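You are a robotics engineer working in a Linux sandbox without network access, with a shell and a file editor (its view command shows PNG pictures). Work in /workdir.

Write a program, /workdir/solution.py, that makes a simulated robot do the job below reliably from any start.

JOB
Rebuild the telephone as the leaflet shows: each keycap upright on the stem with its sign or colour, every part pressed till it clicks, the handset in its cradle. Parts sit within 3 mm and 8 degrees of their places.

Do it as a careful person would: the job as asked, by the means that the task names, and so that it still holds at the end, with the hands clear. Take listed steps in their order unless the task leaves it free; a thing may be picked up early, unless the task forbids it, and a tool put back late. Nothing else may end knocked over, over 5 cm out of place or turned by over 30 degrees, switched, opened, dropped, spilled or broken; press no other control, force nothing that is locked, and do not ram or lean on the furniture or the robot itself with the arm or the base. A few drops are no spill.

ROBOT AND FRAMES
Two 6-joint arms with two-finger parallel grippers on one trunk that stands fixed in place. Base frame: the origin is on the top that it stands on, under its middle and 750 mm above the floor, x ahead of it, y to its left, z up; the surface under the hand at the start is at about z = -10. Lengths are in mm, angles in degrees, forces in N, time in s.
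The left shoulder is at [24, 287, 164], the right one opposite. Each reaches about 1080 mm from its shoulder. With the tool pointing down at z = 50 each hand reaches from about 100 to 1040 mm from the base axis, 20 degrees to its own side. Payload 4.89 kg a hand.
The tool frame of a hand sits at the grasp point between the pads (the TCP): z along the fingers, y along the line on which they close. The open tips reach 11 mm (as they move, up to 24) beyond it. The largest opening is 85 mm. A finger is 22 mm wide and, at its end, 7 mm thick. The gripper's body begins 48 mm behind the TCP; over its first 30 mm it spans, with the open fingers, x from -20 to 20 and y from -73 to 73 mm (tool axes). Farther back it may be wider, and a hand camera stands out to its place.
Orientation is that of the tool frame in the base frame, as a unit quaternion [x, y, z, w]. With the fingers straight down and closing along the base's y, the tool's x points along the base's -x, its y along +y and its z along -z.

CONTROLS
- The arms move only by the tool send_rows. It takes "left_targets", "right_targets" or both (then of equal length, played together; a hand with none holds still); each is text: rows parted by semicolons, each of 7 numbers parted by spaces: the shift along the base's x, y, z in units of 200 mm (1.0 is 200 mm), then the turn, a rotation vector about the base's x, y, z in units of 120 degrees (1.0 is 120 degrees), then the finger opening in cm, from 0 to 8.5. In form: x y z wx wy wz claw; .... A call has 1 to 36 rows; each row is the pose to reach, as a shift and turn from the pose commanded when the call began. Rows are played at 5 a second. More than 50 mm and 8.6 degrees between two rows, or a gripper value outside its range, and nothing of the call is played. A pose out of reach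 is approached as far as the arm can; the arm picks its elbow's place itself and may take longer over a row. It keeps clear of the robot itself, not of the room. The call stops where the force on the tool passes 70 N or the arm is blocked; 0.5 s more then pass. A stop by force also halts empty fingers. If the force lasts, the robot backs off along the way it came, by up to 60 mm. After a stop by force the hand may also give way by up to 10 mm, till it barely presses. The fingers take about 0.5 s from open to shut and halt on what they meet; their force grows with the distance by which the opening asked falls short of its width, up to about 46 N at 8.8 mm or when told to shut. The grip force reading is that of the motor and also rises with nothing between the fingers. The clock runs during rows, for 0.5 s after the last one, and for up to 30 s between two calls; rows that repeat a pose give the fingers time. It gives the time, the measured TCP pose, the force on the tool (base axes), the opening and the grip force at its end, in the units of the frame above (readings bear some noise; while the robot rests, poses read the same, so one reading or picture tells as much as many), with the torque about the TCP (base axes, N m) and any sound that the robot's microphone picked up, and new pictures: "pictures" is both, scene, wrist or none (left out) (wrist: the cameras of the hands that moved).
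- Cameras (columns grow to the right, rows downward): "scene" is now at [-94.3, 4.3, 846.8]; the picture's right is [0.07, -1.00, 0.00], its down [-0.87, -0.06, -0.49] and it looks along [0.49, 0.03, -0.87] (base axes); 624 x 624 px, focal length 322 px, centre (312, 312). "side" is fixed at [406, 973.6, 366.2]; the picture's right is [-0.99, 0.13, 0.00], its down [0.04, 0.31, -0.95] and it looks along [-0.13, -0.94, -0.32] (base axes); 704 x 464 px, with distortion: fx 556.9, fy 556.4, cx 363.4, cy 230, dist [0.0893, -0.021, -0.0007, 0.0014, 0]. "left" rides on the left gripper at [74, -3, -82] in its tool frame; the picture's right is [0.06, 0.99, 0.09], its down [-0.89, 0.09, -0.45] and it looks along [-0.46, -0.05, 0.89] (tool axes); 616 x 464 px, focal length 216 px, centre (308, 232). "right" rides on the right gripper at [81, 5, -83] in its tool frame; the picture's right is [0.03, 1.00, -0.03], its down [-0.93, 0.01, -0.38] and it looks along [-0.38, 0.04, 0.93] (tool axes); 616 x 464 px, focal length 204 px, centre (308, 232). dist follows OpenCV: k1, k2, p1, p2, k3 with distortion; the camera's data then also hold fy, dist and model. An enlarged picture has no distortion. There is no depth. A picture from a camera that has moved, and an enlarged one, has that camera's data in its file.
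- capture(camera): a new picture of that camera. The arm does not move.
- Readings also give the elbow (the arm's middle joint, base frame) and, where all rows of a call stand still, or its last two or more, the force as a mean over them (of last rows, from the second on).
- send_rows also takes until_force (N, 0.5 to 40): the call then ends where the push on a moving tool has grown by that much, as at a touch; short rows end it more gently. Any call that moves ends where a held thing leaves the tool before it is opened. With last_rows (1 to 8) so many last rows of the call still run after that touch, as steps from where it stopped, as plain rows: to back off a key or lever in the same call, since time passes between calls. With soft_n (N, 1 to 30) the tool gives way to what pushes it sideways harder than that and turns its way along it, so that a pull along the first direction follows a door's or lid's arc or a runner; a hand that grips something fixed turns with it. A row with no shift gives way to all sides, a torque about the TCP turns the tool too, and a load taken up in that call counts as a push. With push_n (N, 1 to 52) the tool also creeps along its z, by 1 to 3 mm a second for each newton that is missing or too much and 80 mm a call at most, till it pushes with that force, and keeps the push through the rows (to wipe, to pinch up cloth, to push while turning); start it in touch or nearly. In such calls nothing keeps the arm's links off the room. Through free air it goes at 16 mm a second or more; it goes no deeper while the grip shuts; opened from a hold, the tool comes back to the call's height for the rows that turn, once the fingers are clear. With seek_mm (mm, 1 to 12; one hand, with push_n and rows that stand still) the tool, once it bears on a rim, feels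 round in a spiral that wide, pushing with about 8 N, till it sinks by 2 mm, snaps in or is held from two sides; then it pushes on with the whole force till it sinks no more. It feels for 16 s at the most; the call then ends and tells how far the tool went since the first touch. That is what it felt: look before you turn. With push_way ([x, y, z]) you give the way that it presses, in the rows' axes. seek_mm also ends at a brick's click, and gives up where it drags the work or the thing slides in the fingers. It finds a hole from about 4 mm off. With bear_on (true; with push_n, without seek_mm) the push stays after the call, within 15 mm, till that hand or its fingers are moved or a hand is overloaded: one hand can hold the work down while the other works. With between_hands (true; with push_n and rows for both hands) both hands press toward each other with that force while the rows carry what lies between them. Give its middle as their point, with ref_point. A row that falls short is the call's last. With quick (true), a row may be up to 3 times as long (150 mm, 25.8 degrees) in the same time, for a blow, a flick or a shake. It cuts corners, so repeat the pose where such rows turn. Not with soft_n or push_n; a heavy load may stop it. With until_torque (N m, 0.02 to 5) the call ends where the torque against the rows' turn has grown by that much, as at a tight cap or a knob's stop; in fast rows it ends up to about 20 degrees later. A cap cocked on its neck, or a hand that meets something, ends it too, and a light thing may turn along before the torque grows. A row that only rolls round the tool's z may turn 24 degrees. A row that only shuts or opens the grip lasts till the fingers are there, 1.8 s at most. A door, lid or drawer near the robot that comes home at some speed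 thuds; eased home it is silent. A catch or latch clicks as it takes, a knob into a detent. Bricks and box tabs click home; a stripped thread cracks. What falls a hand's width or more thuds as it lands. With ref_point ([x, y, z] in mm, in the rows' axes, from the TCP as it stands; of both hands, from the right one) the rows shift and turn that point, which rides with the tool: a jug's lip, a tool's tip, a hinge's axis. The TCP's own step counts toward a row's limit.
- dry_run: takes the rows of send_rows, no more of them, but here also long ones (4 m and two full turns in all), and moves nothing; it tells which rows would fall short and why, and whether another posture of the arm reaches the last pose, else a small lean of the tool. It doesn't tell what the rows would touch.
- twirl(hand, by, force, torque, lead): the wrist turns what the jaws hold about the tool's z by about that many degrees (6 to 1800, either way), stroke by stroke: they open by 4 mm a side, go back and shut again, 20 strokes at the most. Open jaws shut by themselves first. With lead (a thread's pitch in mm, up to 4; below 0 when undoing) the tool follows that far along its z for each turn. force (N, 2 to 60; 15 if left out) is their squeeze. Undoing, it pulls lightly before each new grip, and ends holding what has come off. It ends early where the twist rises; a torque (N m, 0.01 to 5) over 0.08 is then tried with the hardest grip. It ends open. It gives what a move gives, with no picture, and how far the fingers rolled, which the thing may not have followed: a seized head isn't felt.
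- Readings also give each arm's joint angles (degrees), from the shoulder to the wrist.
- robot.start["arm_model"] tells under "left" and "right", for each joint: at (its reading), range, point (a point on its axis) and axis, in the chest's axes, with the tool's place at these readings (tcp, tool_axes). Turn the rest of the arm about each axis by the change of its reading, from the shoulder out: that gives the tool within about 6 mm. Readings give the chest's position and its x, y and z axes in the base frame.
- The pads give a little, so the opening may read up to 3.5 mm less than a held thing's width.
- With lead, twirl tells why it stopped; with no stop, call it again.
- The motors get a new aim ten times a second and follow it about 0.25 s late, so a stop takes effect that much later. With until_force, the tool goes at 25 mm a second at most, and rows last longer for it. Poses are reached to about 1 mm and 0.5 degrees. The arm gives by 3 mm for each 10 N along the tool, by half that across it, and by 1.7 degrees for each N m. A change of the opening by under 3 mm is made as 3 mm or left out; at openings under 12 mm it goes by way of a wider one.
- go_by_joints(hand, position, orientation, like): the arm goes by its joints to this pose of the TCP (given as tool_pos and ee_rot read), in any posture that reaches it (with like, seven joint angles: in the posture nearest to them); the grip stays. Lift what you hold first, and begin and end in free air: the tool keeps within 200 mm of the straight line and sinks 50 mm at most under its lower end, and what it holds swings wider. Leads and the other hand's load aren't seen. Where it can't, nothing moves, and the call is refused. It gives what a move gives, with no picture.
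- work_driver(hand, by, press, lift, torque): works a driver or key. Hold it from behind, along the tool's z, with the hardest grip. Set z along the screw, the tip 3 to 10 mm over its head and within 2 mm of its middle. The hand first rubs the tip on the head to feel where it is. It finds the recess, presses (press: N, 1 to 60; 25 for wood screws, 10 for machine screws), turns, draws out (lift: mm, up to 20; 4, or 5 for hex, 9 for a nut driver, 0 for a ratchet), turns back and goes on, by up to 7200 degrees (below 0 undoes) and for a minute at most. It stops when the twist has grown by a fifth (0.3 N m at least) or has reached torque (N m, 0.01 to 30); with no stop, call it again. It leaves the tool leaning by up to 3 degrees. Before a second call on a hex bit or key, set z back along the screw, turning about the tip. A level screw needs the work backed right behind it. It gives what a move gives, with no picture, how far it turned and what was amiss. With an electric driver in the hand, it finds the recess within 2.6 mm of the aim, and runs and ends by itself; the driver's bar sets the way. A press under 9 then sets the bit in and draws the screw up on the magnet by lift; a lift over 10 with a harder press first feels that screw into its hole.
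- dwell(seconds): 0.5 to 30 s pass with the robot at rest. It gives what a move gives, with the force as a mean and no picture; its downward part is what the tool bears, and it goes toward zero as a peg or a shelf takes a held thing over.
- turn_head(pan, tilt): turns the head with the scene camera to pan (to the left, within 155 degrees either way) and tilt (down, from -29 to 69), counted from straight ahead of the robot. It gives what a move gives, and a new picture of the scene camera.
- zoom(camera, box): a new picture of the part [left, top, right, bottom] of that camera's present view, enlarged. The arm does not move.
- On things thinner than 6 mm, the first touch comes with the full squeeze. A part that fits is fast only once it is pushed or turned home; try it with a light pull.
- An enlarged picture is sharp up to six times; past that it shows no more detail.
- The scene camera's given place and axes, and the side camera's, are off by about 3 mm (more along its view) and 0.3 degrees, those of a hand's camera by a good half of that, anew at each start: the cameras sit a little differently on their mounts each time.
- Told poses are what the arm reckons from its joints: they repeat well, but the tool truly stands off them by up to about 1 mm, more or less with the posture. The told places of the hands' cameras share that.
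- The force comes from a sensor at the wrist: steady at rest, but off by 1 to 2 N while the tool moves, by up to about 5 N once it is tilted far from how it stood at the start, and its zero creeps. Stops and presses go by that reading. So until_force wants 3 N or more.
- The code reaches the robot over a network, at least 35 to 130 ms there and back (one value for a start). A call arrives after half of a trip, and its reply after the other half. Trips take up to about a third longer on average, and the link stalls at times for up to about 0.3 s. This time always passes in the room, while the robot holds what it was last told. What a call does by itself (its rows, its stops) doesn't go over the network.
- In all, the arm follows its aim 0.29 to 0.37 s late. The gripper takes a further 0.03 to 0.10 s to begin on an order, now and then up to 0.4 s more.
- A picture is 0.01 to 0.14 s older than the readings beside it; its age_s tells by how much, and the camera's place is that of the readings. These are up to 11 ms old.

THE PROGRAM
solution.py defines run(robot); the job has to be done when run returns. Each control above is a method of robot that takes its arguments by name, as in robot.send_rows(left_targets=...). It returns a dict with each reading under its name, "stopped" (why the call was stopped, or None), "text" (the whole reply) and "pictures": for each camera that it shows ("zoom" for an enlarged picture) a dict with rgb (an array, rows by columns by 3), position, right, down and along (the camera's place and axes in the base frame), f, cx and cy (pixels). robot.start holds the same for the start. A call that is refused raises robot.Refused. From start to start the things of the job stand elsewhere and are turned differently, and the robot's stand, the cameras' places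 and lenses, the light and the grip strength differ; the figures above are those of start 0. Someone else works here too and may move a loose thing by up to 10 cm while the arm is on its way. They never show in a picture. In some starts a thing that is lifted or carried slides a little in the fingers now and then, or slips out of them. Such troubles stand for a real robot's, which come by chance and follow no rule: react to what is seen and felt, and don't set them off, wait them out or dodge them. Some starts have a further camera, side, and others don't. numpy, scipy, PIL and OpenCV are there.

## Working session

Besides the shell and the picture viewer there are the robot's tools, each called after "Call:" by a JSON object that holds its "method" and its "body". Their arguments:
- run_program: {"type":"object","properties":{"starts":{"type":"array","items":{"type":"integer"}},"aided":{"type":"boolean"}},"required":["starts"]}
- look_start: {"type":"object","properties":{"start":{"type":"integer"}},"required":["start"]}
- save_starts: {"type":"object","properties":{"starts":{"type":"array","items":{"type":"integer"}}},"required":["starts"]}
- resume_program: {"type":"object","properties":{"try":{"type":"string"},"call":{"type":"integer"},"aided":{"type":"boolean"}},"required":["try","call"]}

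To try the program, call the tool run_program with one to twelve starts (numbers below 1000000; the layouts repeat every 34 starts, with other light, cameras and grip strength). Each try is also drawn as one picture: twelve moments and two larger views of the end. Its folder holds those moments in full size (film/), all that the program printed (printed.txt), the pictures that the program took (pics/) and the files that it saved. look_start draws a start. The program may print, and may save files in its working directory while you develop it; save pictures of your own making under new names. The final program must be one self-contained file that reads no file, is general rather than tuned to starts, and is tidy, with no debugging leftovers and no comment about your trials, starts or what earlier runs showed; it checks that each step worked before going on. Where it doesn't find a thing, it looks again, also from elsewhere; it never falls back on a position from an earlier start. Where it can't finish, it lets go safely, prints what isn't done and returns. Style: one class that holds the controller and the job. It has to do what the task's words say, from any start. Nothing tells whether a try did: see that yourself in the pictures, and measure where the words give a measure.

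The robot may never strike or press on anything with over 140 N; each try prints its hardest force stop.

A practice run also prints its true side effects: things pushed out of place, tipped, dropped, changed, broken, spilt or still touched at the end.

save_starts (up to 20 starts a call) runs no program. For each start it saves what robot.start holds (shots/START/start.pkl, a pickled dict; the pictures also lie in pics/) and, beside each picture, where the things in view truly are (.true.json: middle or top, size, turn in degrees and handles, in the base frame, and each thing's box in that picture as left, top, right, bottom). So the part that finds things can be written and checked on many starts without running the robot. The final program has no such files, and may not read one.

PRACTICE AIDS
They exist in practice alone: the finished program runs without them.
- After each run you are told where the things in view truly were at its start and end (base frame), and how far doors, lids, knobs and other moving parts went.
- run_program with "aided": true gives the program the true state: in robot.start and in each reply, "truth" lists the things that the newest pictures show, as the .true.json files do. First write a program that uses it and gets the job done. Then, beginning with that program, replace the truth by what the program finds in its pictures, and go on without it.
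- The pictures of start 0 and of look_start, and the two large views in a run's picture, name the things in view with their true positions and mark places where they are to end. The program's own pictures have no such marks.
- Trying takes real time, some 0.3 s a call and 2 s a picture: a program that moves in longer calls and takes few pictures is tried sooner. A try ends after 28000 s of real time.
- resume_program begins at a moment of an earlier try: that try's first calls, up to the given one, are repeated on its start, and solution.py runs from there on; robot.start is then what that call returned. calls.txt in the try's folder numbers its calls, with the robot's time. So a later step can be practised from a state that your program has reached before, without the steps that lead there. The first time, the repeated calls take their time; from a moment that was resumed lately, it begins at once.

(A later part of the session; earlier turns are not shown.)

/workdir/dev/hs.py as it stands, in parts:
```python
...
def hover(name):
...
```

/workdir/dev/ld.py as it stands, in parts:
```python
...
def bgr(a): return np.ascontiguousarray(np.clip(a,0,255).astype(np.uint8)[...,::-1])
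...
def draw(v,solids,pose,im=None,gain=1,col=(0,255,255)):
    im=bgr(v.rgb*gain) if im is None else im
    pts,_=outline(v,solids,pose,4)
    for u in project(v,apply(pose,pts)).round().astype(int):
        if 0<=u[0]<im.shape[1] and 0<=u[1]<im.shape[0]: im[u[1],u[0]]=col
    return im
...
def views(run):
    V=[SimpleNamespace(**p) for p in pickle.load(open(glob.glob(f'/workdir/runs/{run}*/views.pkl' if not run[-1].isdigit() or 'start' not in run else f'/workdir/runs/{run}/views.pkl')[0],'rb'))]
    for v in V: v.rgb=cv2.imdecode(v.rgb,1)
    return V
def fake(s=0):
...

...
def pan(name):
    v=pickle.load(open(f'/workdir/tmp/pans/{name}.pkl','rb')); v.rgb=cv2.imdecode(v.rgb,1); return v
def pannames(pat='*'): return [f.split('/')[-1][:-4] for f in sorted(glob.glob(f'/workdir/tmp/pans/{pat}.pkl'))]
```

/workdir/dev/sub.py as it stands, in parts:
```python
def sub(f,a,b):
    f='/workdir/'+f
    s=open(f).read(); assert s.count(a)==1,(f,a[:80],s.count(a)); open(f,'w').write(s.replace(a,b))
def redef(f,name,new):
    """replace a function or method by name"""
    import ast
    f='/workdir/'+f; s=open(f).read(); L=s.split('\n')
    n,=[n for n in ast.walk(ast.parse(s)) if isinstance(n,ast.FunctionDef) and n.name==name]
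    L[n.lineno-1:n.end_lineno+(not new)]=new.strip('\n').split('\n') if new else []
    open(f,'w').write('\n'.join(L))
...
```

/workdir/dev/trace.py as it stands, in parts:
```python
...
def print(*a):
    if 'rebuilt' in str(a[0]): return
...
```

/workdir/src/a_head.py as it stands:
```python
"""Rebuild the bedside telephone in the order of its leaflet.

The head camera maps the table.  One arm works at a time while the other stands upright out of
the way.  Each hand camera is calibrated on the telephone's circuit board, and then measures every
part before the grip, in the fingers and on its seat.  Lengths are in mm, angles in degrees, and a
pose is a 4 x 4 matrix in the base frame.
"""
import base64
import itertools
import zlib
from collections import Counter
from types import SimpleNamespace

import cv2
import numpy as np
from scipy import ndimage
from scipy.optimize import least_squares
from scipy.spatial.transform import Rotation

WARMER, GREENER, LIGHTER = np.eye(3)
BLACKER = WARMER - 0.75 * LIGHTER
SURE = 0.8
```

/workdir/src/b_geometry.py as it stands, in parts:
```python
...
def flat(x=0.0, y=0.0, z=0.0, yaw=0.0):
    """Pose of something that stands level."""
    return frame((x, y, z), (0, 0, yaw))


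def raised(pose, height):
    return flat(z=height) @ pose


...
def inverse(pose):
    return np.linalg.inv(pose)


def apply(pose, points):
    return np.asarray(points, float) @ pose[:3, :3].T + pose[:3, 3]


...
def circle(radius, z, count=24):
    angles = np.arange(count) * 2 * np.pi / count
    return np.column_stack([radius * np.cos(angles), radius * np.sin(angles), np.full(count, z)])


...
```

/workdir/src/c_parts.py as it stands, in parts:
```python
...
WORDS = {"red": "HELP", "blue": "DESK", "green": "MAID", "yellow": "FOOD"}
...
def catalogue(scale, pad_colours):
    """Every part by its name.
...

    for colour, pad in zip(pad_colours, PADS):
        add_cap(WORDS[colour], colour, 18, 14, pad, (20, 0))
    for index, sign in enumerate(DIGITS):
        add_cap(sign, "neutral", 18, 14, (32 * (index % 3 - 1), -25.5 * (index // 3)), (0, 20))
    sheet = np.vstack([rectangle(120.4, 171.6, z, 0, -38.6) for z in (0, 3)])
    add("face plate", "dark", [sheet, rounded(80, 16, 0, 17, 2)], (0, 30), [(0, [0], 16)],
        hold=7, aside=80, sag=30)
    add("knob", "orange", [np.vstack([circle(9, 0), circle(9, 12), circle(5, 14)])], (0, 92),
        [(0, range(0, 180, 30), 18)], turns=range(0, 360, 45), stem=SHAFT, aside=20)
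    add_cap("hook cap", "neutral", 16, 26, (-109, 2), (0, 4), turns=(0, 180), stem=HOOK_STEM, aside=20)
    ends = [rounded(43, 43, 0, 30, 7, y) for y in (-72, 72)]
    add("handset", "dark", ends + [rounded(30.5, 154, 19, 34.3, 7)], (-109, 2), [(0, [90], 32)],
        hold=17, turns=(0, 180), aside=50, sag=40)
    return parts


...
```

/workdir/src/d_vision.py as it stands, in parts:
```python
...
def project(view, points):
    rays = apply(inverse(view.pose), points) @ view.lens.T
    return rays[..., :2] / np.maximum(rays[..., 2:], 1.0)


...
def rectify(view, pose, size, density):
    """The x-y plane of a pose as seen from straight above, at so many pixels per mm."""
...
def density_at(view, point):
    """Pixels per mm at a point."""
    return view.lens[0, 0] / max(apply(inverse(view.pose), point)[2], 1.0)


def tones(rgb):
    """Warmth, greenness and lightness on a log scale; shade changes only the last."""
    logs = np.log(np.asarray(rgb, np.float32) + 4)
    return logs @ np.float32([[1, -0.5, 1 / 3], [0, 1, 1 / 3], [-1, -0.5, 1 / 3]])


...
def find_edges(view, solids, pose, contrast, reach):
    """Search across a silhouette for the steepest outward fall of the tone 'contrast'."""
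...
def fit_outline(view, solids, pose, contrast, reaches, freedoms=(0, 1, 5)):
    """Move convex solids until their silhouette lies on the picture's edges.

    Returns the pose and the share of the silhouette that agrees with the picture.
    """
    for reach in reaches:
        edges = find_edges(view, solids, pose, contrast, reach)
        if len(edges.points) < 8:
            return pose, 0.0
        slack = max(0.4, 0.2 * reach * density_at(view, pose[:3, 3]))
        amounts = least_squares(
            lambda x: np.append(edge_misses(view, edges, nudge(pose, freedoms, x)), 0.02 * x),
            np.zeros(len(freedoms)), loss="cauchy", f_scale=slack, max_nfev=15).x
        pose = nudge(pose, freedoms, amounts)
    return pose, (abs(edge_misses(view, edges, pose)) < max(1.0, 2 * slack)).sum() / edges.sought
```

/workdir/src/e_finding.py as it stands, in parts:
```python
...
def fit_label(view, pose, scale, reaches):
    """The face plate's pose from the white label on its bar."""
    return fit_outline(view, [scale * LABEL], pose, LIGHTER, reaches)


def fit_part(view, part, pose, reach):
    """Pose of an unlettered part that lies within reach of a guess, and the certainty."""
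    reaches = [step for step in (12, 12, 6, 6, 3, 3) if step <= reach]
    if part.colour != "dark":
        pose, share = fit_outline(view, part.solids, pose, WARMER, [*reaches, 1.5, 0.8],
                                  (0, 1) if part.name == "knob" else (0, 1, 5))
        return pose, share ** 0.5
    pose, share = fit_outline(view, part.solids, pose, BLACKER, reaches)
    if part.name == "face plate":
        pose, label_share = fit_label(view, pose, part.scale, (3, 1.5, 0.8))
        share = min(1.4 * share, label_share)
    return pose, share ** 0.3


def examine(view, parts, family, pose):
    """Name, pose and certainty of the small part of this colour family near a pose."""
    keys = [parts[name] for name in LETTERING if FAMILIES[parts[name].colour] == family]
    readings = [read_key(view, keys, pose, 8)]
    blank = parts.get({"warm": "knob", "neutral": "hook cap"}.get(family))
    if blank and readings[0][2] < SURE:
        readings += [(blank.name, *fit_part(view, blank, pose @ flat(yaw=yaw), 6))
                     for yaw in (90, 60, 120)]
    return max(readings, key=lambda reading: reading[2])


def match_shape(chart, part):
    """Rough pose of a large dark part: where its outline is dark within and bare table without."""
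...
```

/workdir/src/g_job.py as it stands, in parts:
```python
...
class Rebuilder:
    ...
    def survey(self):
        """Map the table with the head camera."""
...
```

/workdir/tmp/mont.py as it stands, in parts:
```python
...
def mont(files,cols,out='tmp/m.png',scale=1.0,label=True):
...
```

```bash
cd /workdir && cat dev/trace.py dev/ld.py dev/sub.py dev/chk.py dev/hs.py dev/mkpans.py dev/why.sh dev/errs.py
```

```text
# ======== development tracing
import time as _time, pickle as _pickle, traceback as _tb
np.set_printoptions(suppress=True, precision=2, linewidth=200)
_LOG=[]; _T0=_time.time(); _PICS=[]; _N=[0]; _TRUTH={}
def _p(*a):
    _LOG.append(' '.join(str(x) for x in a))
def _f(p): return '(%.1f %.1f %.1f|%.1f)'%(*p[:3,3],yaw_of(p))
def _wrapf(name,show):
    f=globals()[name]
    def g(*a,**k):
        r=f(*a,**k)
        t=show(a,r)
        if t: _p('     ',name,t)
        return r
    globals()[name]=g
_wrapf('read_key',lambda a,r: a[0].rgb.shape[1]<700 and '%s %s %.3f'%(r[0],_f(r[1]),r[2]))
_wrapf('fit_outline',lambda a,r: a[0].rgb.shape[1]<700 and '%s d%s %.2f'%(_f(r[0]),_f(inverse(a[2])@r[0]),r[1]))
_wrapf('calibrate',lambda a,r: '%s %s phone %s s %.4f level %.2f'%(r[0][:3,3],turn_of(r[0]),_f(r[1]),r[2],r[1][2,3]-32*r[2]))
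_wrapf('route',lambda a,r: len(r)>2 and 'via %d'%(len(r)-2))
class _Robot:
    def __init__(s,r): s._r=r; s.start=r.start; s.Refused=r.Refused
    def __getattr__(s,n):
        f=getattr(s._r,n)
        def g(**k):
            _N[0]+=1; r=f(**k)
            for t in r.get('truth') or []: _TRUTH[t['name'].split()[0]]=t
            if n=='send_rows':
                h='left' if 'left_targets' in k else 'right'
                _p('      #%d t=%.1f %s n=%d'%(_N[0],r['t'],h[0],k[h+'_targets'].count(';')+1),r[h+'_tool_pos'],'F',r[h+'_wrist_force'],'w',r[h+'_gripper_width'],r.get('heard') or '',r['stopped'] or '',{q:v for q,v in r.items() if q not in s.start and q not in('truth','heard') and 'allow' not in q and 'so far' not in q and 'mean' not in q} or '')
            return r
        return g
def _wrapm(name,show=lambda s,a,r:''):
    f=getattr(Rebuilder,name)
    def g(s,*a,**k):
        _p('  >',name,*[getattr(x,'name',x) for x in a if isinstance(x,(str,int,float)) or hasattr(x,'name')]); s._in=name
        r=f(s,*a,**k)
        t=show(s,a,r)
        if t: _p('  <',name,t)
        return r
    setattr(Rebuilder,name,g)
for _n in 'mount insert set_down calibrate_hand_camera search press_from_above park check_hold track_phone press right'.split():
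    if hasattr(Rebuilder,_n): _wrapm(_n)
_wrapm('survey',lambda s,a,r:'phone %s s %.3f missing %s %s'%(_f(s.phone),s.scale,[n for n in s.parts if n not in s.loose and n not in s.seated],{n:_f(p) for n,p in s.loose.items()}))
_wrapm('approach',lambda s,a,r:'%s w %.1f lean %.0f cost %.1f direct %s'%(r.hand,r.width,np.degrees(np.arcsin(r.grip[2,0])),r.cost,r.seat is not None))
_wrapm('pick',lambda s,a,r:'held %s'%_f(inverse(s.held.grip)))
_wrapm('seen_grip',lambda s,a,r:'%s d%.1f'%(_f(inverse(r)),gap(r,s.held.grip)[0]))
_pic=Rebuilder.picture
def _picture(s,c,b):
    v=_pic(s,c,b)
    if c!='scene':
        _PICS.append(dict(n=_N[0],tag=getattr(s,'_in',''),hand=c,rgb=v.rgb,lens=v.lens,pose=v.pose,tool=s.tool(),phone=s.phone,scale=s.scale,level=s.level,held=s.held and (s.held.part.name,s.held.grip),seated=list(s.seated),truth=dict(_TRUTH)))
        _p('      pic %d #%d'%(len(_PICS)-1,_N[0]))
    return v
Rebuilder.picture=_picture
_print=print
def print(*a):
    if 'rebuilt' in str(a[0]): return
    _dump(); _p('!!!',*a); _print('#%d'%_N[0],*[str(x)[:90] for x in a])
_B=[]
def _dump():
    h=_B[0].held
    _pickle.dump({k:v for k,v in _B[0].__dict__.items() if k not in('robot','cameras','mishaps')}|{'held':h and SimpleNamespace(**{k:v for k,v in vars(h).items() if not callable(v)}),'reading':{k:v for k,v in _B[0].reading.items() if k!='pictures'},'truth':dict(_TRUTH)},open('state%d.pkl'%_N[0],'wb'))
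def _main(b): b.rebuild()
def run(robot):
    b=Rebuilder(_Robot(robot)); _B.append(b)
    try: _main(b)
    except Exception: _dump(); _print(_tb.format_exc()[-600:])
    open('log.txt','w').write('\n'.join(_LOG)+'\n')
    for p in _PICS: p['rgb']=cv2.imencode('.png',p['rgb'])[1]
    _pickle.dump(_PICS,open('views.pkl','wb'))
    _print('seated %d t=%.0f real=%.0f cpu=%.0f'%(len(b.seated),b.reading['t'],_time.time()-_T0,_time.process_time()))
import glob,pickle,sys,time
sys.path.insert(0,'/workdir/tmp')
from mont import mont
exec(''.join(open(f).read() for f in sorted(glob.glob('/workdir/src/*.py'))))
def load(run):
    return pickle.load(open(f'/workdir/runs/{run}/pics.pkl','rb'))
def bgr(a): return np.ascontiguousarray(np.clip(a,0,255).astype(np.uint8)[...,::-1])
RUNS=['006_start0','006_start10']+['008_start%d'%k for k in (1,2,3,4,6,8,11,12,16,18)]
def canvas(run):
    import os
    f=f'/workdir/tmp/canvas_{run}.pkl'
    if os.path.exists(f):
        d=pickle.load(open(f,'rb')); return d
    P=load(run); full=[p for p in P if p['tag']=='full'][0]
    C=cv2.resize(full['rgb'],None,fx=6,fy=6,interpolation=cv2.INTER_CUBIC)
    for p in P:
        if p['tag']=='tile':
            A=np.float32([[1,0,full['cx']*6-p['cx']],[0,1,full['cy']*6-p['cy']]]).round()
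            cv2.warpAffine(p['rgb'],A,C.shape[1::-1],dst=C,borderMode=cv2.BORDER_TRANSPARENT)
    d=dict(full,rgb=C,f=full['f']*6,cx=full['cx']*6,cy=full['cy']*6)
    return d
def shrink(d,k):
    return dict(d,rgb=cv2.resize(d['rgb'],None,fx=1/k,fy=1/k,interpolation=cv2.INTER_AREA),f=d['f']/k,cx=d['cx']/k,cy=d['cy']/k)
def truth(run):
    import json
    s=int(run.split('start')[1])%34
    T={}
    for f in glob.glob(f'/workdir/shots/{s}/pics/*.true.json'):
        j=json.load(open(f))
        for t in (j if isinstance(j,list) else j['things']): T[t['name'].split()[0]]=t
    return T
COL=dict(table=(90,110,140),neutral=(255,255,255),warm=(255,100,0),blue=(0,0,255),green=(0,200,0),dark=(40,40,40),other=(0,160,160))
def paint(ch): return np.ascontiguousarray(np.rot90(bgr(sum(ch.masks[c][...,None]*np.array(COL[c]) for c in COL))))
def draw(v,solids,pose,im=None,gain=1,col=(0,255,255)):
    im=bgr(v.rgb*gain) if im is None else im
    pts,_=outline(v,solids,pose,4)
    for u in project(v,apply(pose,pts)).round().astype(int):
        if 0<=u[0]<im.shape[1] and 0<=u[1]<im.shape[0]: im[u[1],u[0]]=col
    return im
def v0(p):
    v=view_of(p); v.pose=v.pose@frame([-1.489,1.499,-0.169],[-0.103,-0.014,-0.136]); return v
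np.set_printoptions(suppress=True,precision=2,linewidth=200)
def views(run):
    V=[SimpleNamespace(**p) for p in pickle.load(open(glob.glob(f'/workdir/runs/{run}*/views.pkl' if not run[-1].isdigit() or 'start' not in run else f'/workdir/runs/{run}/views.pkl')[0],'rb'))]
    for v in V: v.rgb=cv2.imdecode(v.rgb,1)
    return V
def fake(s=0):
    return Rebuilder(SimpleNamespace(Refused=ValueError,start=pickle.load(open(f'/workdir/shots/{s}/start.pkl','rb'))))

def state(run,n):
    b=fake(int(run.split('start')[1])%34); b.__dict__.update(pickle.load(open(f'/workdir/runs/{run}/state{n}.pkl','rb'))); return b
_state0=state
def state(run,n):
    b=_state0(run,n); b.parts=catalogue(b.scale,b.pad_colours)
    if b.held: b.held.lift=raised if b.held.part.sag else backed
    return b
import __main__
class Refused(Exception): pass
__main__.Refused=Refused
import json
def pans(run):
    """all head panoramas of a run, from its pics folder"""
    out=[];cur=[]
    for f in sorted(glob.glob(f'/workdir/runs/{run}/pics/*zoom.json'),key=lambda f:int(f.split('/')[-1].split('_')[0])):
        j=json.load(open(f))
        if j['position'][2]>800 and abs(j['position'][1])<30: cur.append((f,j))
        if len(cur)==18: out.append(cur); cur=[]
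    def make(cur):
        ims=[cv2.imread(f[:-4]+'png')[...,::-1] for f,_ in cur]
        return view_of(dict(cur[0][1],rgb=np.vstack([np.hstack(ims[6*k:6*k+6]) for k in range(3)])))
    return [lambda c=c: make(c) for c in out]
def pan(name):
    v=pickle.load(open(f'/workdir/tmp/pans/{name}.pkl','rb')); v.rgb=cv2.imdecode(v.rgb,1); return v
def pannames(pat='*'): return [f.split('/')[-1][:-4] for f in sorted(glob.glob(f'/workdir/tmp/pans/{pat}.pkl'))]
def sub(f,a,b):
    f='/workdir/'+f
    s=open(f).read(); assert s.count(a)==1,(f,a[:80],s.count(a)); open(f,'w').write(s.replace(a,b))
def redef(f,name,new):
    """replace a function or method by name"""
    import ast
    f='/workdir/'+f; s=open(f).read(); L=s.split('\n')
    n,=[n for n in ast.walk(ast.parse(s)) if isinstance(n,ast.FunctionDef) and n.name==name]
    L[n.lineno-1:n.end_lineno+(not new)]=new.strip('\n').split('\n') if new else []
    open(f,'w').write('\n'.join(L))
G='src/g_job.py'; F='src/f_arms.py'; E='src/e_finding.py'; D='src/d_vision.py'; C='src/c_parts.py'; B='src/b_geometry.py'; A='src/a_head.py'
exec(open('/workdir/dev/ld.py').read())
for n in pannames(sys.argv[1]):
    v=pan(n); b=fake(0); b.park=lambda:0; b.panorama=lambda *a:v
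    try: b.survey()
    except LookupError as e: print(n,e); continue
    print(n,'%.3f/%.3f'%(b.scale,v.scale),''.join(c[0] for c in b.pad_colours),[k for k in b.parts if k not in b.loose])
exec(open('/workdir/dev/ld.py').read())
import re
DARK=WARMER-LIGHTER
def hover(name):
    out=[]
    for f in sorted(glob.glob('/workdir/runs/0[12]*/log.txt')):
        r=f.split('/')[3]
        if int(r[:3])<15: continue
        L=open(f).read()
        ms=re.findall(r'> approach %s\n(?:.*(?:route|park| n=).*\n)*? +pic (\d+) .*\n +fit_outline \((\S+) (\S+) (\S+)\|(\S+)\)'%name,L)
        if ms: V=views(r)
        for m in ms: v=V[int(m[0])]; v.guess=flat(*map(float,m[1:])); v.run=r; out.append(v)
    return out
# store head panoramas of runs in tmp/pans/, with level and scale
exec(open('/workdir/dev/ld.py').read())
import os,re
os.makedirs('/workdir/tmp/pans',exist_ok=True)
for a in sys.argv[1:]:
  for d in sorted(glob.glob(f'/workdir/runs/{a}*/log.txt')):
    r=d.split('/')[3]; log=open(d).read()
    m=re.search(r's (\S+) level (\S+)',log)
    for k,p in enumerate(pans(r)[:4]):
        v=p(); v.rgb=cv2.imencode('.png',v.rgb)[1]; v.scale,v.level=map(float,m.groups()) if m else (1,-5)
        pickle.dump(v,open(f'/workdir/tmp/pans/{r}_{k}.pkl','wb'))
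#!/bin/bash
# why.sh run nlines [pattern]
grep -v " pic \|> seen\|> track\|> check\|> park\|> mount\|> approach\|> press " /workdir/runs/$1/log.txt | grep -B${2:-5} "!!! $3" | sed 's/^ *//' | cut -c1-${4:-125}
import re,sys,glob,numpy as np
np.set_printoptions(suppress=True,precision=1,linewidth=200)
for f in sorted(sum([glob.glob(f'/workdir/runs/{a}*/log.txt') for a in sys.argv[1:]],[])):
    out=[]
    for blk in open(f).read().split('> mount ')[1:]:
        name=blk.split('\n')[0]
        ap=re.findall(r'< approach (\w)\w+ w \S+ lean (\S+)',blk)
        if '> track_phone' not in blk: continue
        t=blk.split('> track_phone')[1]
        if '> press 30' not in t: continue
        a,b=t.split('> press 30')[:2]
        sh=re.search(r'fit_outline .* (\S+)\n',a).group(1)
        P=lambda s:[(eval(m[0]),eval(m[1])) for m in re.findall(r'n=\d+ (\[.*?\]) F (\[.*?\])',s)]
        p0=P(a)[-1]; p1=P(b)[0]
        out.append('%s:%s%s/%.1f/%.0f/%s'%(name[:4],ap[-1][0],ap[-1][1].replace('-0','0'),np.hypot(*(np.subtract(p1[0],p0[0])[:2])),p0[0][2]-p1[0][2],sh[1:] if sh[0]=='0' else '1'))
    print(f.split('/')[3],' '.join(out))
```

```bash
cd /workdir && df -h . | tail -1; nproc; python dev/mkpans.py 021; ls tmp/pans | tr '\n' ' '; time python dev/chk.py '*_0'
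```

```text
/dev/vda        252G  5.5G   76G   7% /
2
006_start0_0.pkl 006_start10_0.pkl 008_start11_0.pkl 008_start12_0.pkl 008_start16_0.pkl 008_start18_0.pkl 008_start1_0.pkl 008_start2_0.pkl 008_start3_0.pkl 008_start4_0.pkl 008_start6_0.pkl 008_start8_0.pkl 020_start3_0.pkl 020_start3_1.pkl 020_start3_2.pkl 020_start4_0.pkl 020_start4_1.pkl 020_start4_2.pkl 020_start4_3.pkl 020_start5_0.pkl 020_start6_0.pkl 020_start6_1.pkl 020_start7_0.pkl 020_start7_1.pkl 020_start7_2.pkl 020_start7_3.pkl 020_start8_0.pkl 020_start8_1.pkl 020_start8_2.pkl 021_start10_0.pkl 021_start11_0.pkl 021_start11_1.pkl 021_start11_2.pkl 021_start11_3.pkl 021_start12_0.pkl 021_start12_1.pkl 021_start13_0.pkl 021_start13_1.pkl 021_start13_2.pkl 021_start13_3.pkl 021_start14_0.pkl 021_start15_0.pkl 021_start16_0.pkl 021_start16_1.pkl 021_start16_2.pkl 021_start16_3.pkl 021_start9_0.pkl 006_start0_0 0.988/1.000 rbgy ['knob']
006_start10_0 1.031/1.028 rbgy ['HELP', '9']
008_start11_0 0.976/0.981 rbgy []
008_start12_0 1.015/1.014 rbgy []
008_start16_0 0.953/0.963 rbgy []
008_start18_0 1.029/1.019 rbgy ['knob']
008_start1_0 0.939/0.940 rbgy []
008_start2_0 0.933/0.935 rbgy ['knob']
008_start3_0 0.947/0.953 rbgy ['knob']
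008_start4_0 1.044/1.037 rbgy []
008_start6_0 0.925/0.930 rbgy ['knob']
008_start8_0 1.075/1.065 rbgy ['knob']
020_start3_0 0.950/0.954 rbgy ['knob']
020_start4_0 1.046/1.034 rbgy []
020_start5_0 0.956/0.949 rbgy ['knob']
020_start6_0 0.926/0.932 rbgy ['knob']
020_start7_0 1.075/1.073 rbgy ['knob']
020_start8_0 1.076/1.065 rbgy ['knob']
021_start10_0 1.029/1.027 rbgy ['HELP', '9']
021_start11_0 0.977/0.981 rbgy ['knob']
021_start12_0 1.016/1.012 rbgy []
021_start13_0 1.063/1.061 rbgy ['FOOD', 'knob']
021_start14_0 1.018/1.020 rbgy []
021_start15_0 1.000/0.999 rbgy []
021_start16_0 0.955/0.960 rbgy []
021_start9_0 0.993/0.996 rbgy []
real	1m22.270s
user	1m21.943s
sys	0m0.754s
```

```bash
cd /workdir && cat > tmp/k1.py <<'E'
exec(open('/workdir/dev/hs.py').read())
H=hover('knob')
print(len(H))
ims=[]
for v in H:
    P=catalogue(v.scale,list(WORDS))['knob']
    pose,c=fit_part(v,P,v.guess,6)
    print(v.run,v.n,'%.2f'%c, end='; ')
    im=draw(v,P.solids,pose)
    u=project(v,apply(pose,(0,0,7))).astype(int); r=int(16*density_at(v,pose[:3,3]))
    im=cv2.getRectSubPix(im,(2*r,2*r),tuple(map(float,u)))
    im=cv2.resize(im,(300,300)); cv2.putText(im,'%s %.2f'%(v.run,c),(2,14),0,0.5,(255,255,255))
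    ims.append(im)
mont(ims[-20:],5)
E
python tmp/k1.py
```

```text
20
015_start2 470 0.80; 015_start3 303 0.83; 015_start3 320 0.82; 017_start0 298 0.77; 018_start1 341 0.83; 020_start3 313 0.83; 020_start4 355 0.79; 020_start5 341 0.79; 020_start6 323 0.75; 020_start7 611 0.79; 020_start7 642 0.77; 020_start8 319 0.81; 021_start10 341 0.81; 021_start11 594 0.74; 021_start11 615 0.74; 021_start12 348 0.83; 021_start14 297 0.87; 021_start15 316 0.83; 021_start16 326 0.79; 021_start9 297 0.81; 
```

View /workdir/tmp/m.png

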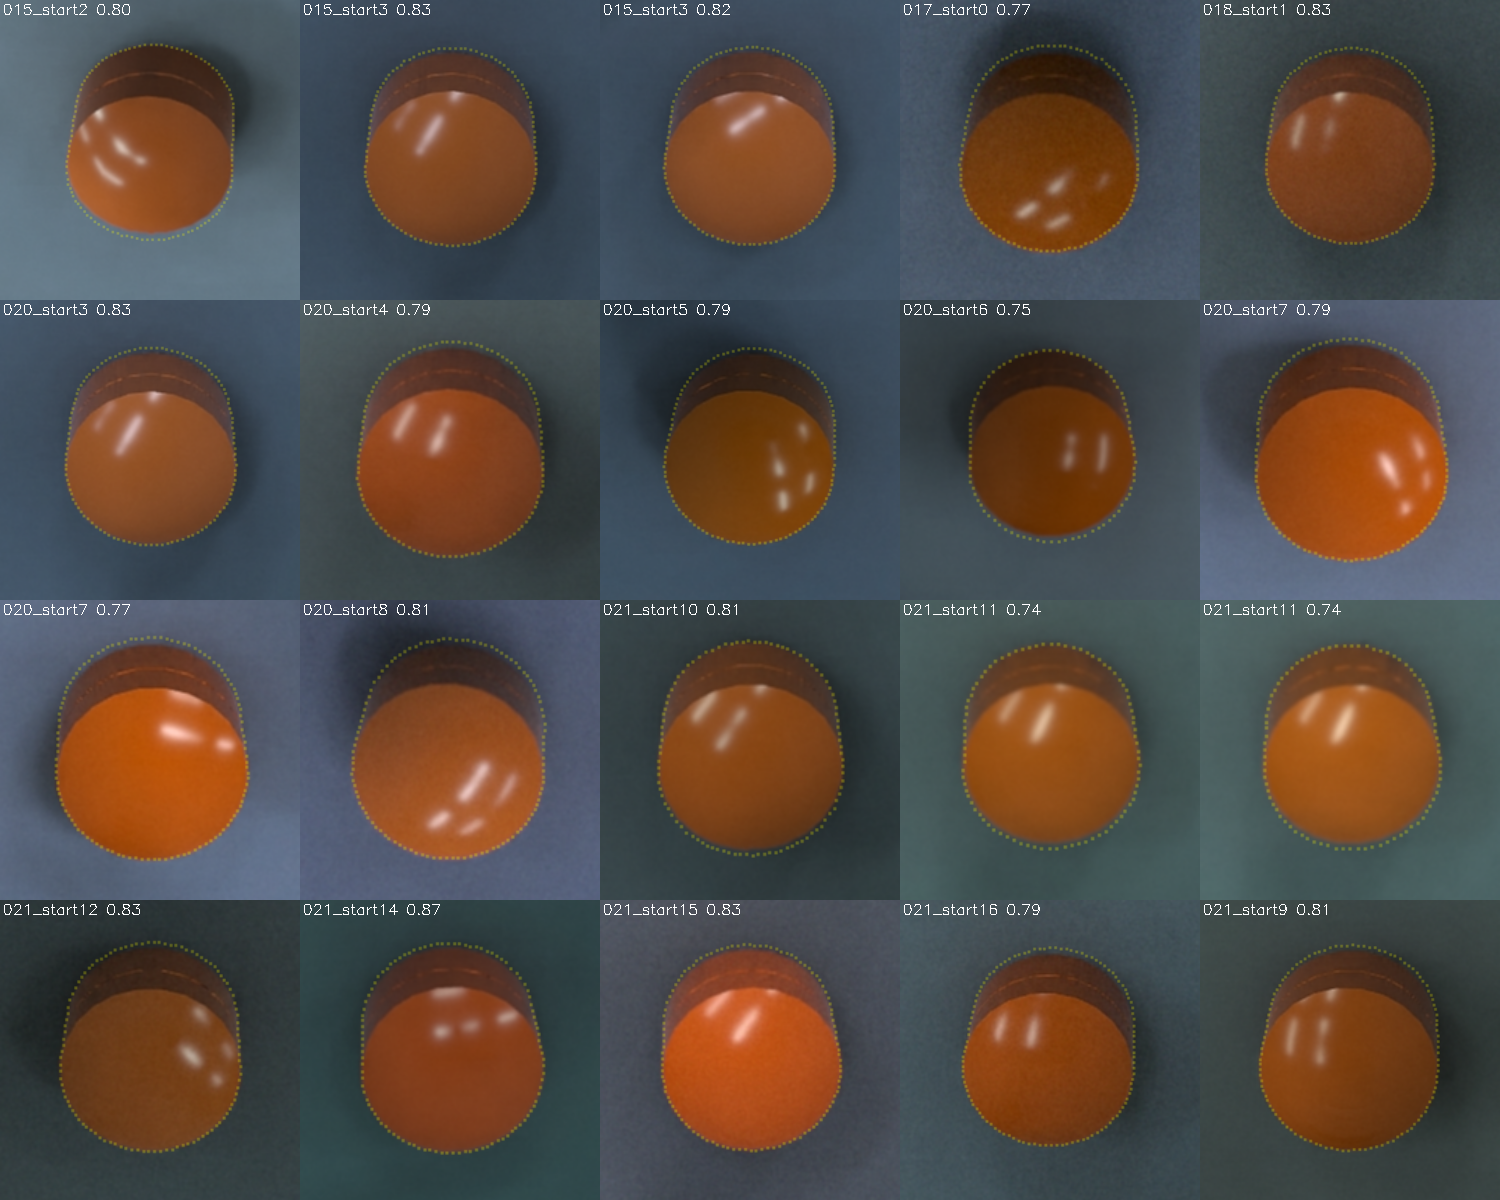

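```bash
cd /workdir && cat dev/dims.py | head -40; cat > tmp/k2.py <<'E'
exec(open('/workdir/dev/hs.py').read())
H=hover('knob')
for r in (8.9,9,9.1):
  for h in (10.5,11,11.25,11.5):
   for r2,h2 in ((5,13),):
    cs=[]
    for v in H:
        P=catalogue(v.scale,list(WORDS))['knob']
        P.solids=[v.scale*np.vstack([circle(r,0),circle(r,h),circle(r2,h2)])]
        cs.append(fit_part(v,P,v.guess,6)[1])
    print(r,h,r2,h2,'%.2f %.2f'%(np.mean(cs),np.min(cs)))
E
python tmp/k2.py
```

```text
exec(open('/workdir/dev/ld.py').read())
P=load('007_start0')
def fit(views,make,x0,pose,contrast,reach=(2.5,1.5,1)):
    x=np.array(x0,float)
    poses=[fit_outline(v,make(x),pose,contrast,(6,3,2))[0] for v in views]
    for r in reach:
        E=[find_edges(v,make(x),p,contrast,r) for v,p in zip(views,poses)]
        def res(y):
            out=[0.05*(y[:len(x)]-x0)]
            for k,(v,e,p) in enumerate(zip(views,E,poses)):
                q=nudge(p,(0,1,5),y[len(x)+3*k:][:3])
                H=[cv2.convexHull(project(v,apply(q,s)).astype(np.float32)) for s in make(y[:len(x)])]
                out.append([max(cv2.pointPolygonTest(h,u.tolist(),True) for h in H) for u in e.pixels])
            return np.concatenate(out)
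        r_=least_squares(lambda d:res(np.r_[x,np.zeros(3*len(views))]+d-1),np.ones(len(x)+3*len(views)),diff_step=0.02,loss='cauchy',f_scale=0.7)
        d=r_.x-1; poses=[nudge(p,(0,1,5),d[len(x)+3*k:][:3]) for k,p in enumerate(poses)]; x=x+d[:len(x)]
    print(x.round(2),'med',np.median(abs(r_.fun)).round(2),[(*p[:2,3].round(1).tolist(),round(float(yaw_of(p)),1)) for p in poses])
    return x,poses
8.9 10.5 5 13 0.96 0.86
8.9 11 5 13 0.97 0.96
8.9 11.25 5 13 0.97 0.96
8.9 11.5 5 13 0.96 0.88
9 10.5 5 13 0.97 0.96
9 11 5 13 0.97 0.90
9 11.25 5 13 0.96 0.84
9 11.5 5 13 0.91 0.80
9.1 10.5 5 13 0.97 0.95
9.1 11 5 13 0.92 0.75
9.1 11.25 5 13 0.85 0.73
9.1 11.5 5 13 0.79 0.72
```

```bash
cd /workdir && cat > tmp/e.py <<'E'
exec(open('dev/sub.py').read())
sub(C,"circle(9, 0), circle(9, 12), circle(5, 14)","circle(9, 0), circle(9, 10.6), circle(4, 13.3)")
sub(E,"[*reaches, 1.5, 0.8],","[*reaches, 1.5, 1.2],")
E
python tmp/e.py; cat > tmp/k3.py <<'E'
exec(open('/workdir/dev/hs.py').read())
for nm in ('knob','hook cap'):
    print(nm,['%.2f'%fit_part(v,catalogue(v.scale,list(WORDS))[nm],v.guess,6)[1] for v in hover(nm)])
ex=examine
def examine(*a):
    r=ex(*a)
    if r[0] in('knob','hook cap') and r[2]>0.55: print(r[0][0]+'%.2f'%r[2],end=' ')
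    return r
for n in pannames('02*_0'):
    v=pan(n); b=fake(0); b.park=lambda:0; b.panorama=lambda *a:v
    b.survey()
    print(n,[k for k in b.parts if k not in b.loose])
E
python tmp/k3.py
```

```text
knob ['0.99', '0.97', '0.95', '0.94', '0.97', '0.96', '0.97', '0.95', '0.95', '0.96', '0.97', '0.96', '0.96', '0.95', '0.95', '0.97', '0.96', '0.95', '0.96', '0.97']
hook cap ['0.00', '0.97', '0.83', '0.86', '0.98', '0.99', '1.00', '0.84', '1.00', '0.89', '1.00', '0.97', '0.87', '1.00', '0.88', '0.86', '1.00', '0.99', '0.91', '0.90', '0.97', '1.00']
k1.00 k0.65 k0.59 h0.95 020_start3_0 []
k0.90 k0.60 k0.59 h0.98 h0.63 020_start4_0 []
k0.78 k0.62 k0.59 h0.98 020_start5_0 ['knob']
k0.90 k0.59 k0.55 h1.00 020_start6_0 []
k0.78 k0.57 k0.57 h0.96 h0.56 h0.57 h0.65 h0.62 020_start7_0 ['knob']
k0.96 k0.63 h0.80 h0.66 020_start8_0 []
k0.98 k0.60 k0.57 h1.00 h0.69 h0.60 h0.62 021_start10_0 ['HELP', '9']
k0.96 k0.60 k0.59 h1.00 h0.60 021_start11_0 []
k0.96 k0.60 h0.87 h0.66 h0.55 h0.74 h0.71 h0.59 h0.58 h0.66 h0.60 h0.58 021_start12_0 []
k0.85 k0.60 k0.63 h1.00 h0.64 h0.66 h0.59 h0.66 021_start13_0 ['FOOD']
k0.98 k0.63 k0.55 h0.98 h0.73 h0.68 h0.65 h0.58 h0.59 h0.76 h0.56 h0.55 h0.65 h0.65 h0.59 h0.58 h0.64 h0.59 021_start14_0 []
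k0.98 k0.57 k0.63 h1.00 h0.57 021_start15_0 []
k0.94 k0.71 h0.93 h0.61 h0.71 021_start16_0 []
k0.96 k0.59 h1.00 h0.61 h0.57 021_start9_0 []
```

```bash
cd /workdir && cat > tmp/k4.py <<'E'
exec(open('/workdir/dev/hs.py').read())
ims=[]
def show(v,P,pose,t):
    im=draw(v,P.solids,pose)
    e=find_edges(v,P.solids,pose,WARMER,1.2)
    u=project(v,apply(pose,(0,0,7))).astype(int); r=int(24*density_at(v,pose[:3,3]))
    im=cv2.getRectSubPix(bgr(v.rgb),(2*r+1,2*r+1),tuple(map(float,u)))
    k=360/(2*r+1)
    im=cv2.resize(im,(360,360))
    for p in e.pixels: cv2.circle(im,tuple(((p-u+r+0.5)*k).astype(int)),1,(0,0,255),-1)
    for p in project(v,apply(pose,e.points)): cv2.circle(im,tuple(((p-u+r+0.5)*k).astype(int)),1,(0,255,255),-1)
    cv2.putText(im,t,(2,14),0,0.5,(255,255,255)); ims.append(im)
for v in hover('hook cap'):
    P=catalogue(v.scale,list(WORDS))['hook cap']; pose,c=fit_part(v,P,v.guess,6)
    if 0.1<c<0.9: show(v,P,pose,'%s %.2f'%(v.run,c))
ex=examine
def examine(*a):
    r=ex(*a)
    if r[0] in('knob','hook cap') and 0.88>r[2]>0.755: show(a[0],a[1][r[0]],r[1],'%s %.2f'%(n,r[2]))
    return r
for n in ['020_start5_0','020_start7_0','020_start8_0','021_start13_0','021_start12_0','021_start14_0']:
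    v=pan(n); b=fake(0); b.park=lambda:0; b.panorama=lambda *a:v
    b.survey()
mont(ims,5,scale=0.85)
E
python tmp/k4.py
```

```text
(no output)
```

View /workdir/tmp/m.png

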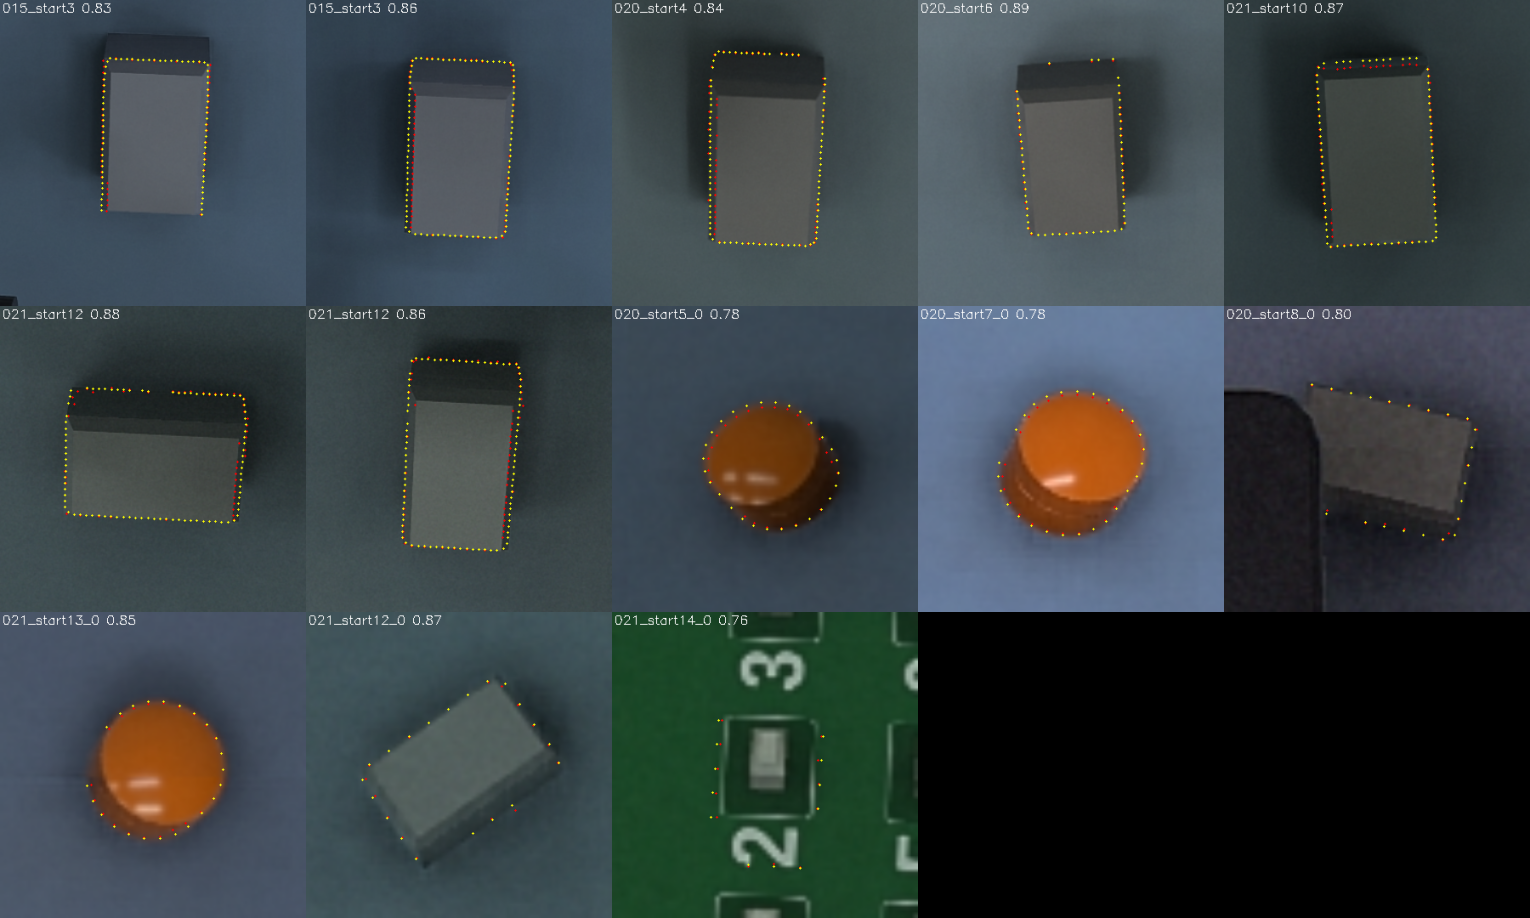

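```bash
cd /workdir && cat > tmp/e.py <<'E'
exec(open('dev/sub.py').read())
sub(D,"< max(1.0, 2 * slack))","< max(1.5, 2 * slack))")
redef(E,'fit_part','''
def fit_part(view, part, pose, reach):
    """Pose of an unlettered part that lies within reach of a guess, and the certainty."""
    reaches = [step for step in (12, 12, 6, 6, 3, 3) if step <= reach]
    if part.name == "knob":
        pose, share = fit_outline(view, part.solids, pose, WARMER, [*reaches, 1.5], (0, 1))
        return pose, share ** 0.7
    if part.name == "hook cap":
        return fit_blank_cap(view, part, fit_outline(view, part.solids, pose, WARMER, reaches)[0])
    pose, share = fit_outline(view, part.solids, pose, BLACKER, reaches)
    if part.name == "face plate":
        pose, label_share = fit_label(view, pose, part.scale, (3, 1.5, 0.8))
        share = min(1.4 * share, label_share)
    return pose, share ** 0.3


def fit_blank_cap(view, part, pose):
    """A cap's bevels can pass for its outline, so the fit is begun from several places."""
    top = rectify(view, raised(pose, part.height), (8, 14), 2)
    if tones(top)[..., 2].std() > 0.2:
        return pose, 0.0
    fits = [fit_outline(view, part.solids, pose @ flat(x, y), WARMER, (2, 1.2, 0.7, 0.6))
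            for x in (0, -3, 3) for y in (0, -3, 3)]
    pose, share = max(fits, key=lambda fit: fit[1])
    return pose, share ** 0.5
''')
E
python tmp/e.py; python tmp/k3.py; python tmp/k4.py
```

```text
knob ['0.99', '0.96', '0.95', '0.93', '0.96', '0.94', '0.94', '0.94', '0.92', '0.96', '0.94', '0.93', '0.95', '0.94', '0.94', '0.94', '0.94', '0.94', '0.96', '0.95']
hook cap ['0.00', '0.98', '0.93', '0.99', '0.95', '0.99', '0.99', '0.94', '0.99', '0.91', '0.99', '0.90', '0.86', '1.00', '0.86', '0.92', '0.99', '0.97', '0.94', '0.90', '0.99', '1.00']
h1.00 k1.00 k0.65 k0.62 020_start3_0 []
h1.00 k0.89 020_start4_0 []
h1.00 k0.95 020_start5_0 []
h1.00 k0.95 k0.58 k0.62 020_start6_0 []
h1.00 h0.59 h0.76 h0.74 h0.62 k0.95 k0.65 020_start7_0 []
h0.84 k1.00 020_start8_0 []
h1.00 h0.69 k1.00 k0.55 k0.58 021_start10_0 ['HELP', '9']
h1.00 h0.63 k0.97 k0.62 021_start11_0 []
h0.89 k1.00 k0.55 021_start12_0 []
h1.00 h0.64 h0.70 k0.89 k0.58 k0.65 021_start13_0 ['FOOD']
h1.00 h0.76 h0.68 h0.62 h0.56 h0.66 k0.97 021_start14_0 []
h1.00 k0.97 k0.65 021_start15_0 []
h0.95 h0.63 k0.95 k0.58 021_start16_0 []
h1.00 h0.61 k0.97 021_start9_0 []
```

```bash
cd /workdir && dev/why.sh 021_start12 16 hook; dev/why.sh 021_start14 16 hook
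```

```text
fit_outline (129.3 80.6 -0.4|-143.5) d(0.5 -1.6 0.0|0.5) 0.75
< approach right w 26.3 lean -0 cost 11.7 direct True
> pick
#362 t=525.5 r n=6 [129.7, 80.8, 28.3] F [0.3, 0.8, 0.3] w 35.6   
#363 t=526.8 r n=2 [129.7, 80.8, 28.4] F [0.3, 1.5, 0.8] w 26.5   
< seen_grip (-0.4 -0.0 28.8|-180.0) d0.0
#364 t=528.1 r n=3 [129.4, 80.4, 92.3] F [0.5, 1.7, 0.1] w 26.5   
< pick held (-0.4 -0.0 28.8|-180.0)
> insert
#365 t=532.4 r n=18 [262.1, -33.9, 92.2] F [0.7, 2.2, 0.5] w 26.5   
< seen_grip (-0.4 -0.0 28.8|-180.0) d0.0
fit_outline (258.6 -161.5 32.0|-90.1) d(-2.2 -1.5 0.0|-0.0) 0.72
#367 t=533.9 r n=3 [261.0, -51.4, 92.1] F [0.4, 1.2, 0.2] w 26.5   
#368 t=536.0 r n=6 [260.4, -51.9, 67.0] F [-0.1, 1.5, 1.5] w 26.5  stopped in row 6 (right hand): the force on the tool chang
#369 t=537.5 r n=4 [261.1, -51.1, 66.6] F [-4.2, -2.1, 28.6] w 26.5   
#370 t=538.4 r n=1 [260.8, -51.6, 66.6] F [0.8, 1.9, 3.1] w 26.5   
!!! hook cap: it does not slip onto its seat
< approach right w 16.3 lean -0 cost 1.9 direct True
> pick
#312 t=426.6 r n=6 [70.2, -123.7, 21.8] F [0.1, -0.3, 0.9] w 25.2   
#313 t=427.8 r n=2 [70.2, -123.7, 21.8] F [0.2, -0.5, 0.8] w 16.4   
< seen_grip (-0.2 0.0 28.2|90.0) d0.0
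#314 t=429.0 r n=3 [69.9, -124.4, 85.8] F [0.3, -0.4, -0.8] w 16.4   
< pick held (-0.2 0.0 28.2|90.0)
> insert
#315 t=431.6 r n=10 [299.7, 7.6, 85.5] F [-0.4, -0.2, 0.1] w 16.4   
< seen_grip (-0.2 0.0 28.2|90.0) d0.0
fit_outline (409.4 -20.3 26.2|-3.2) d(0.3 0.1 0.0|-0.0) 0.69
#317 t=432.9 r n=3 [298.4, -12.5, 85.6] F [0.7, 0.2, 0.0] w 16.4   
#318 t=434.9 r n=6 [298.7, -12.0, 60.4] F [0.2, -0.2, 0.7] w 16.4  stopped in row 6 (right hand): the force on the tool chang
#319 t=436.4 r n=4 [299.5, -11.4, 60.2] F [-3.8, -2.0, 25.9] w 16.4   
#320 t=437.2 r n=1 [299.7, -11.2, 60.2] F [-2.7, -2.7, 31.0] w 16.4   
#321 t=438.0 r n=1 [299.2, -12.0, 60.5] F [0.9, 0.8, 3.1] w 16.4   
!!! hook cap: it does not slip onto its seat
```

```bash
cd /workdir && cat > tmp/s1.py <<'E'
exec(open('/workdir/dev/hs.py').read())
ims=[]; S=[]
for f in sorted(glob.glob('/workdir/runs/02*/log.txt')):
    r=f.split('/')[3]
    for v in views(r):
        if v.tag=='track_phone' and v.held and v.held[0] in('hook cap','knob'):
            v.run=r; S.append(v)
pickle.dump(S,open('tmp/stems.pkl','wb'))
for v in S:
    if v.held[0]!=sys.argv[1]: continue
    P=catalogue(v.scale,list(WORDS))[v.held[0]]
    mark=[v.scale*P.stem+P.seats[0][:3,3]]
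    pose,sh=fit_outline(v,mark,v.phone,LIGHTER,(5,3,1.5,1),(0,1))
    im=draw(v,mark,v.phone,col=(255,0,0),gain=1.5); im=draw(v,mark,pose,im)
    u=project(v,apply(v.phone,mark[0].mean(0))); r=int(13*density_at(v,apply(v.phone,mark[0].mean(0))))
    im=cv2.resize(cv2.getRectSubPix(im,(2*r,2*r),tuple(map(float,u))),(300,300))
    cv2.putText(im,'%s %.2f %s'%(v.run,sh,(inverse(v.phone)@pose)[:2,3].round(1)),(2,14),0,0.5,(255,255,255)); ims.append(im)
mont(ims,5)
E
python tmp/s1.py 'hook cap'; grep -A8 "> approach hook" runs/021_start14/log.txt | cut -c1-120 | grep -v "n="
```

```text
  > approach hook cap
  > park
      route via 1
      pic 80 #311
      fit_outline (70.0 -123.6 -6.4|-122.5) d(0.7 -0.1 0.0|0.1) 0.98
  < approach right w 16.3 lean -0 cost 1.9 direct True
  > pick
--
  > approach hook cap
      pic 82 #329
      fit_outline (229.7 -30.1 -6.4|-179.8) d(0.3 0.1 0.0|0.2) 0.88
  < approach right w 16.3 lean -0 cost 4.8 direct True
  > pick
  > seen_grip
```

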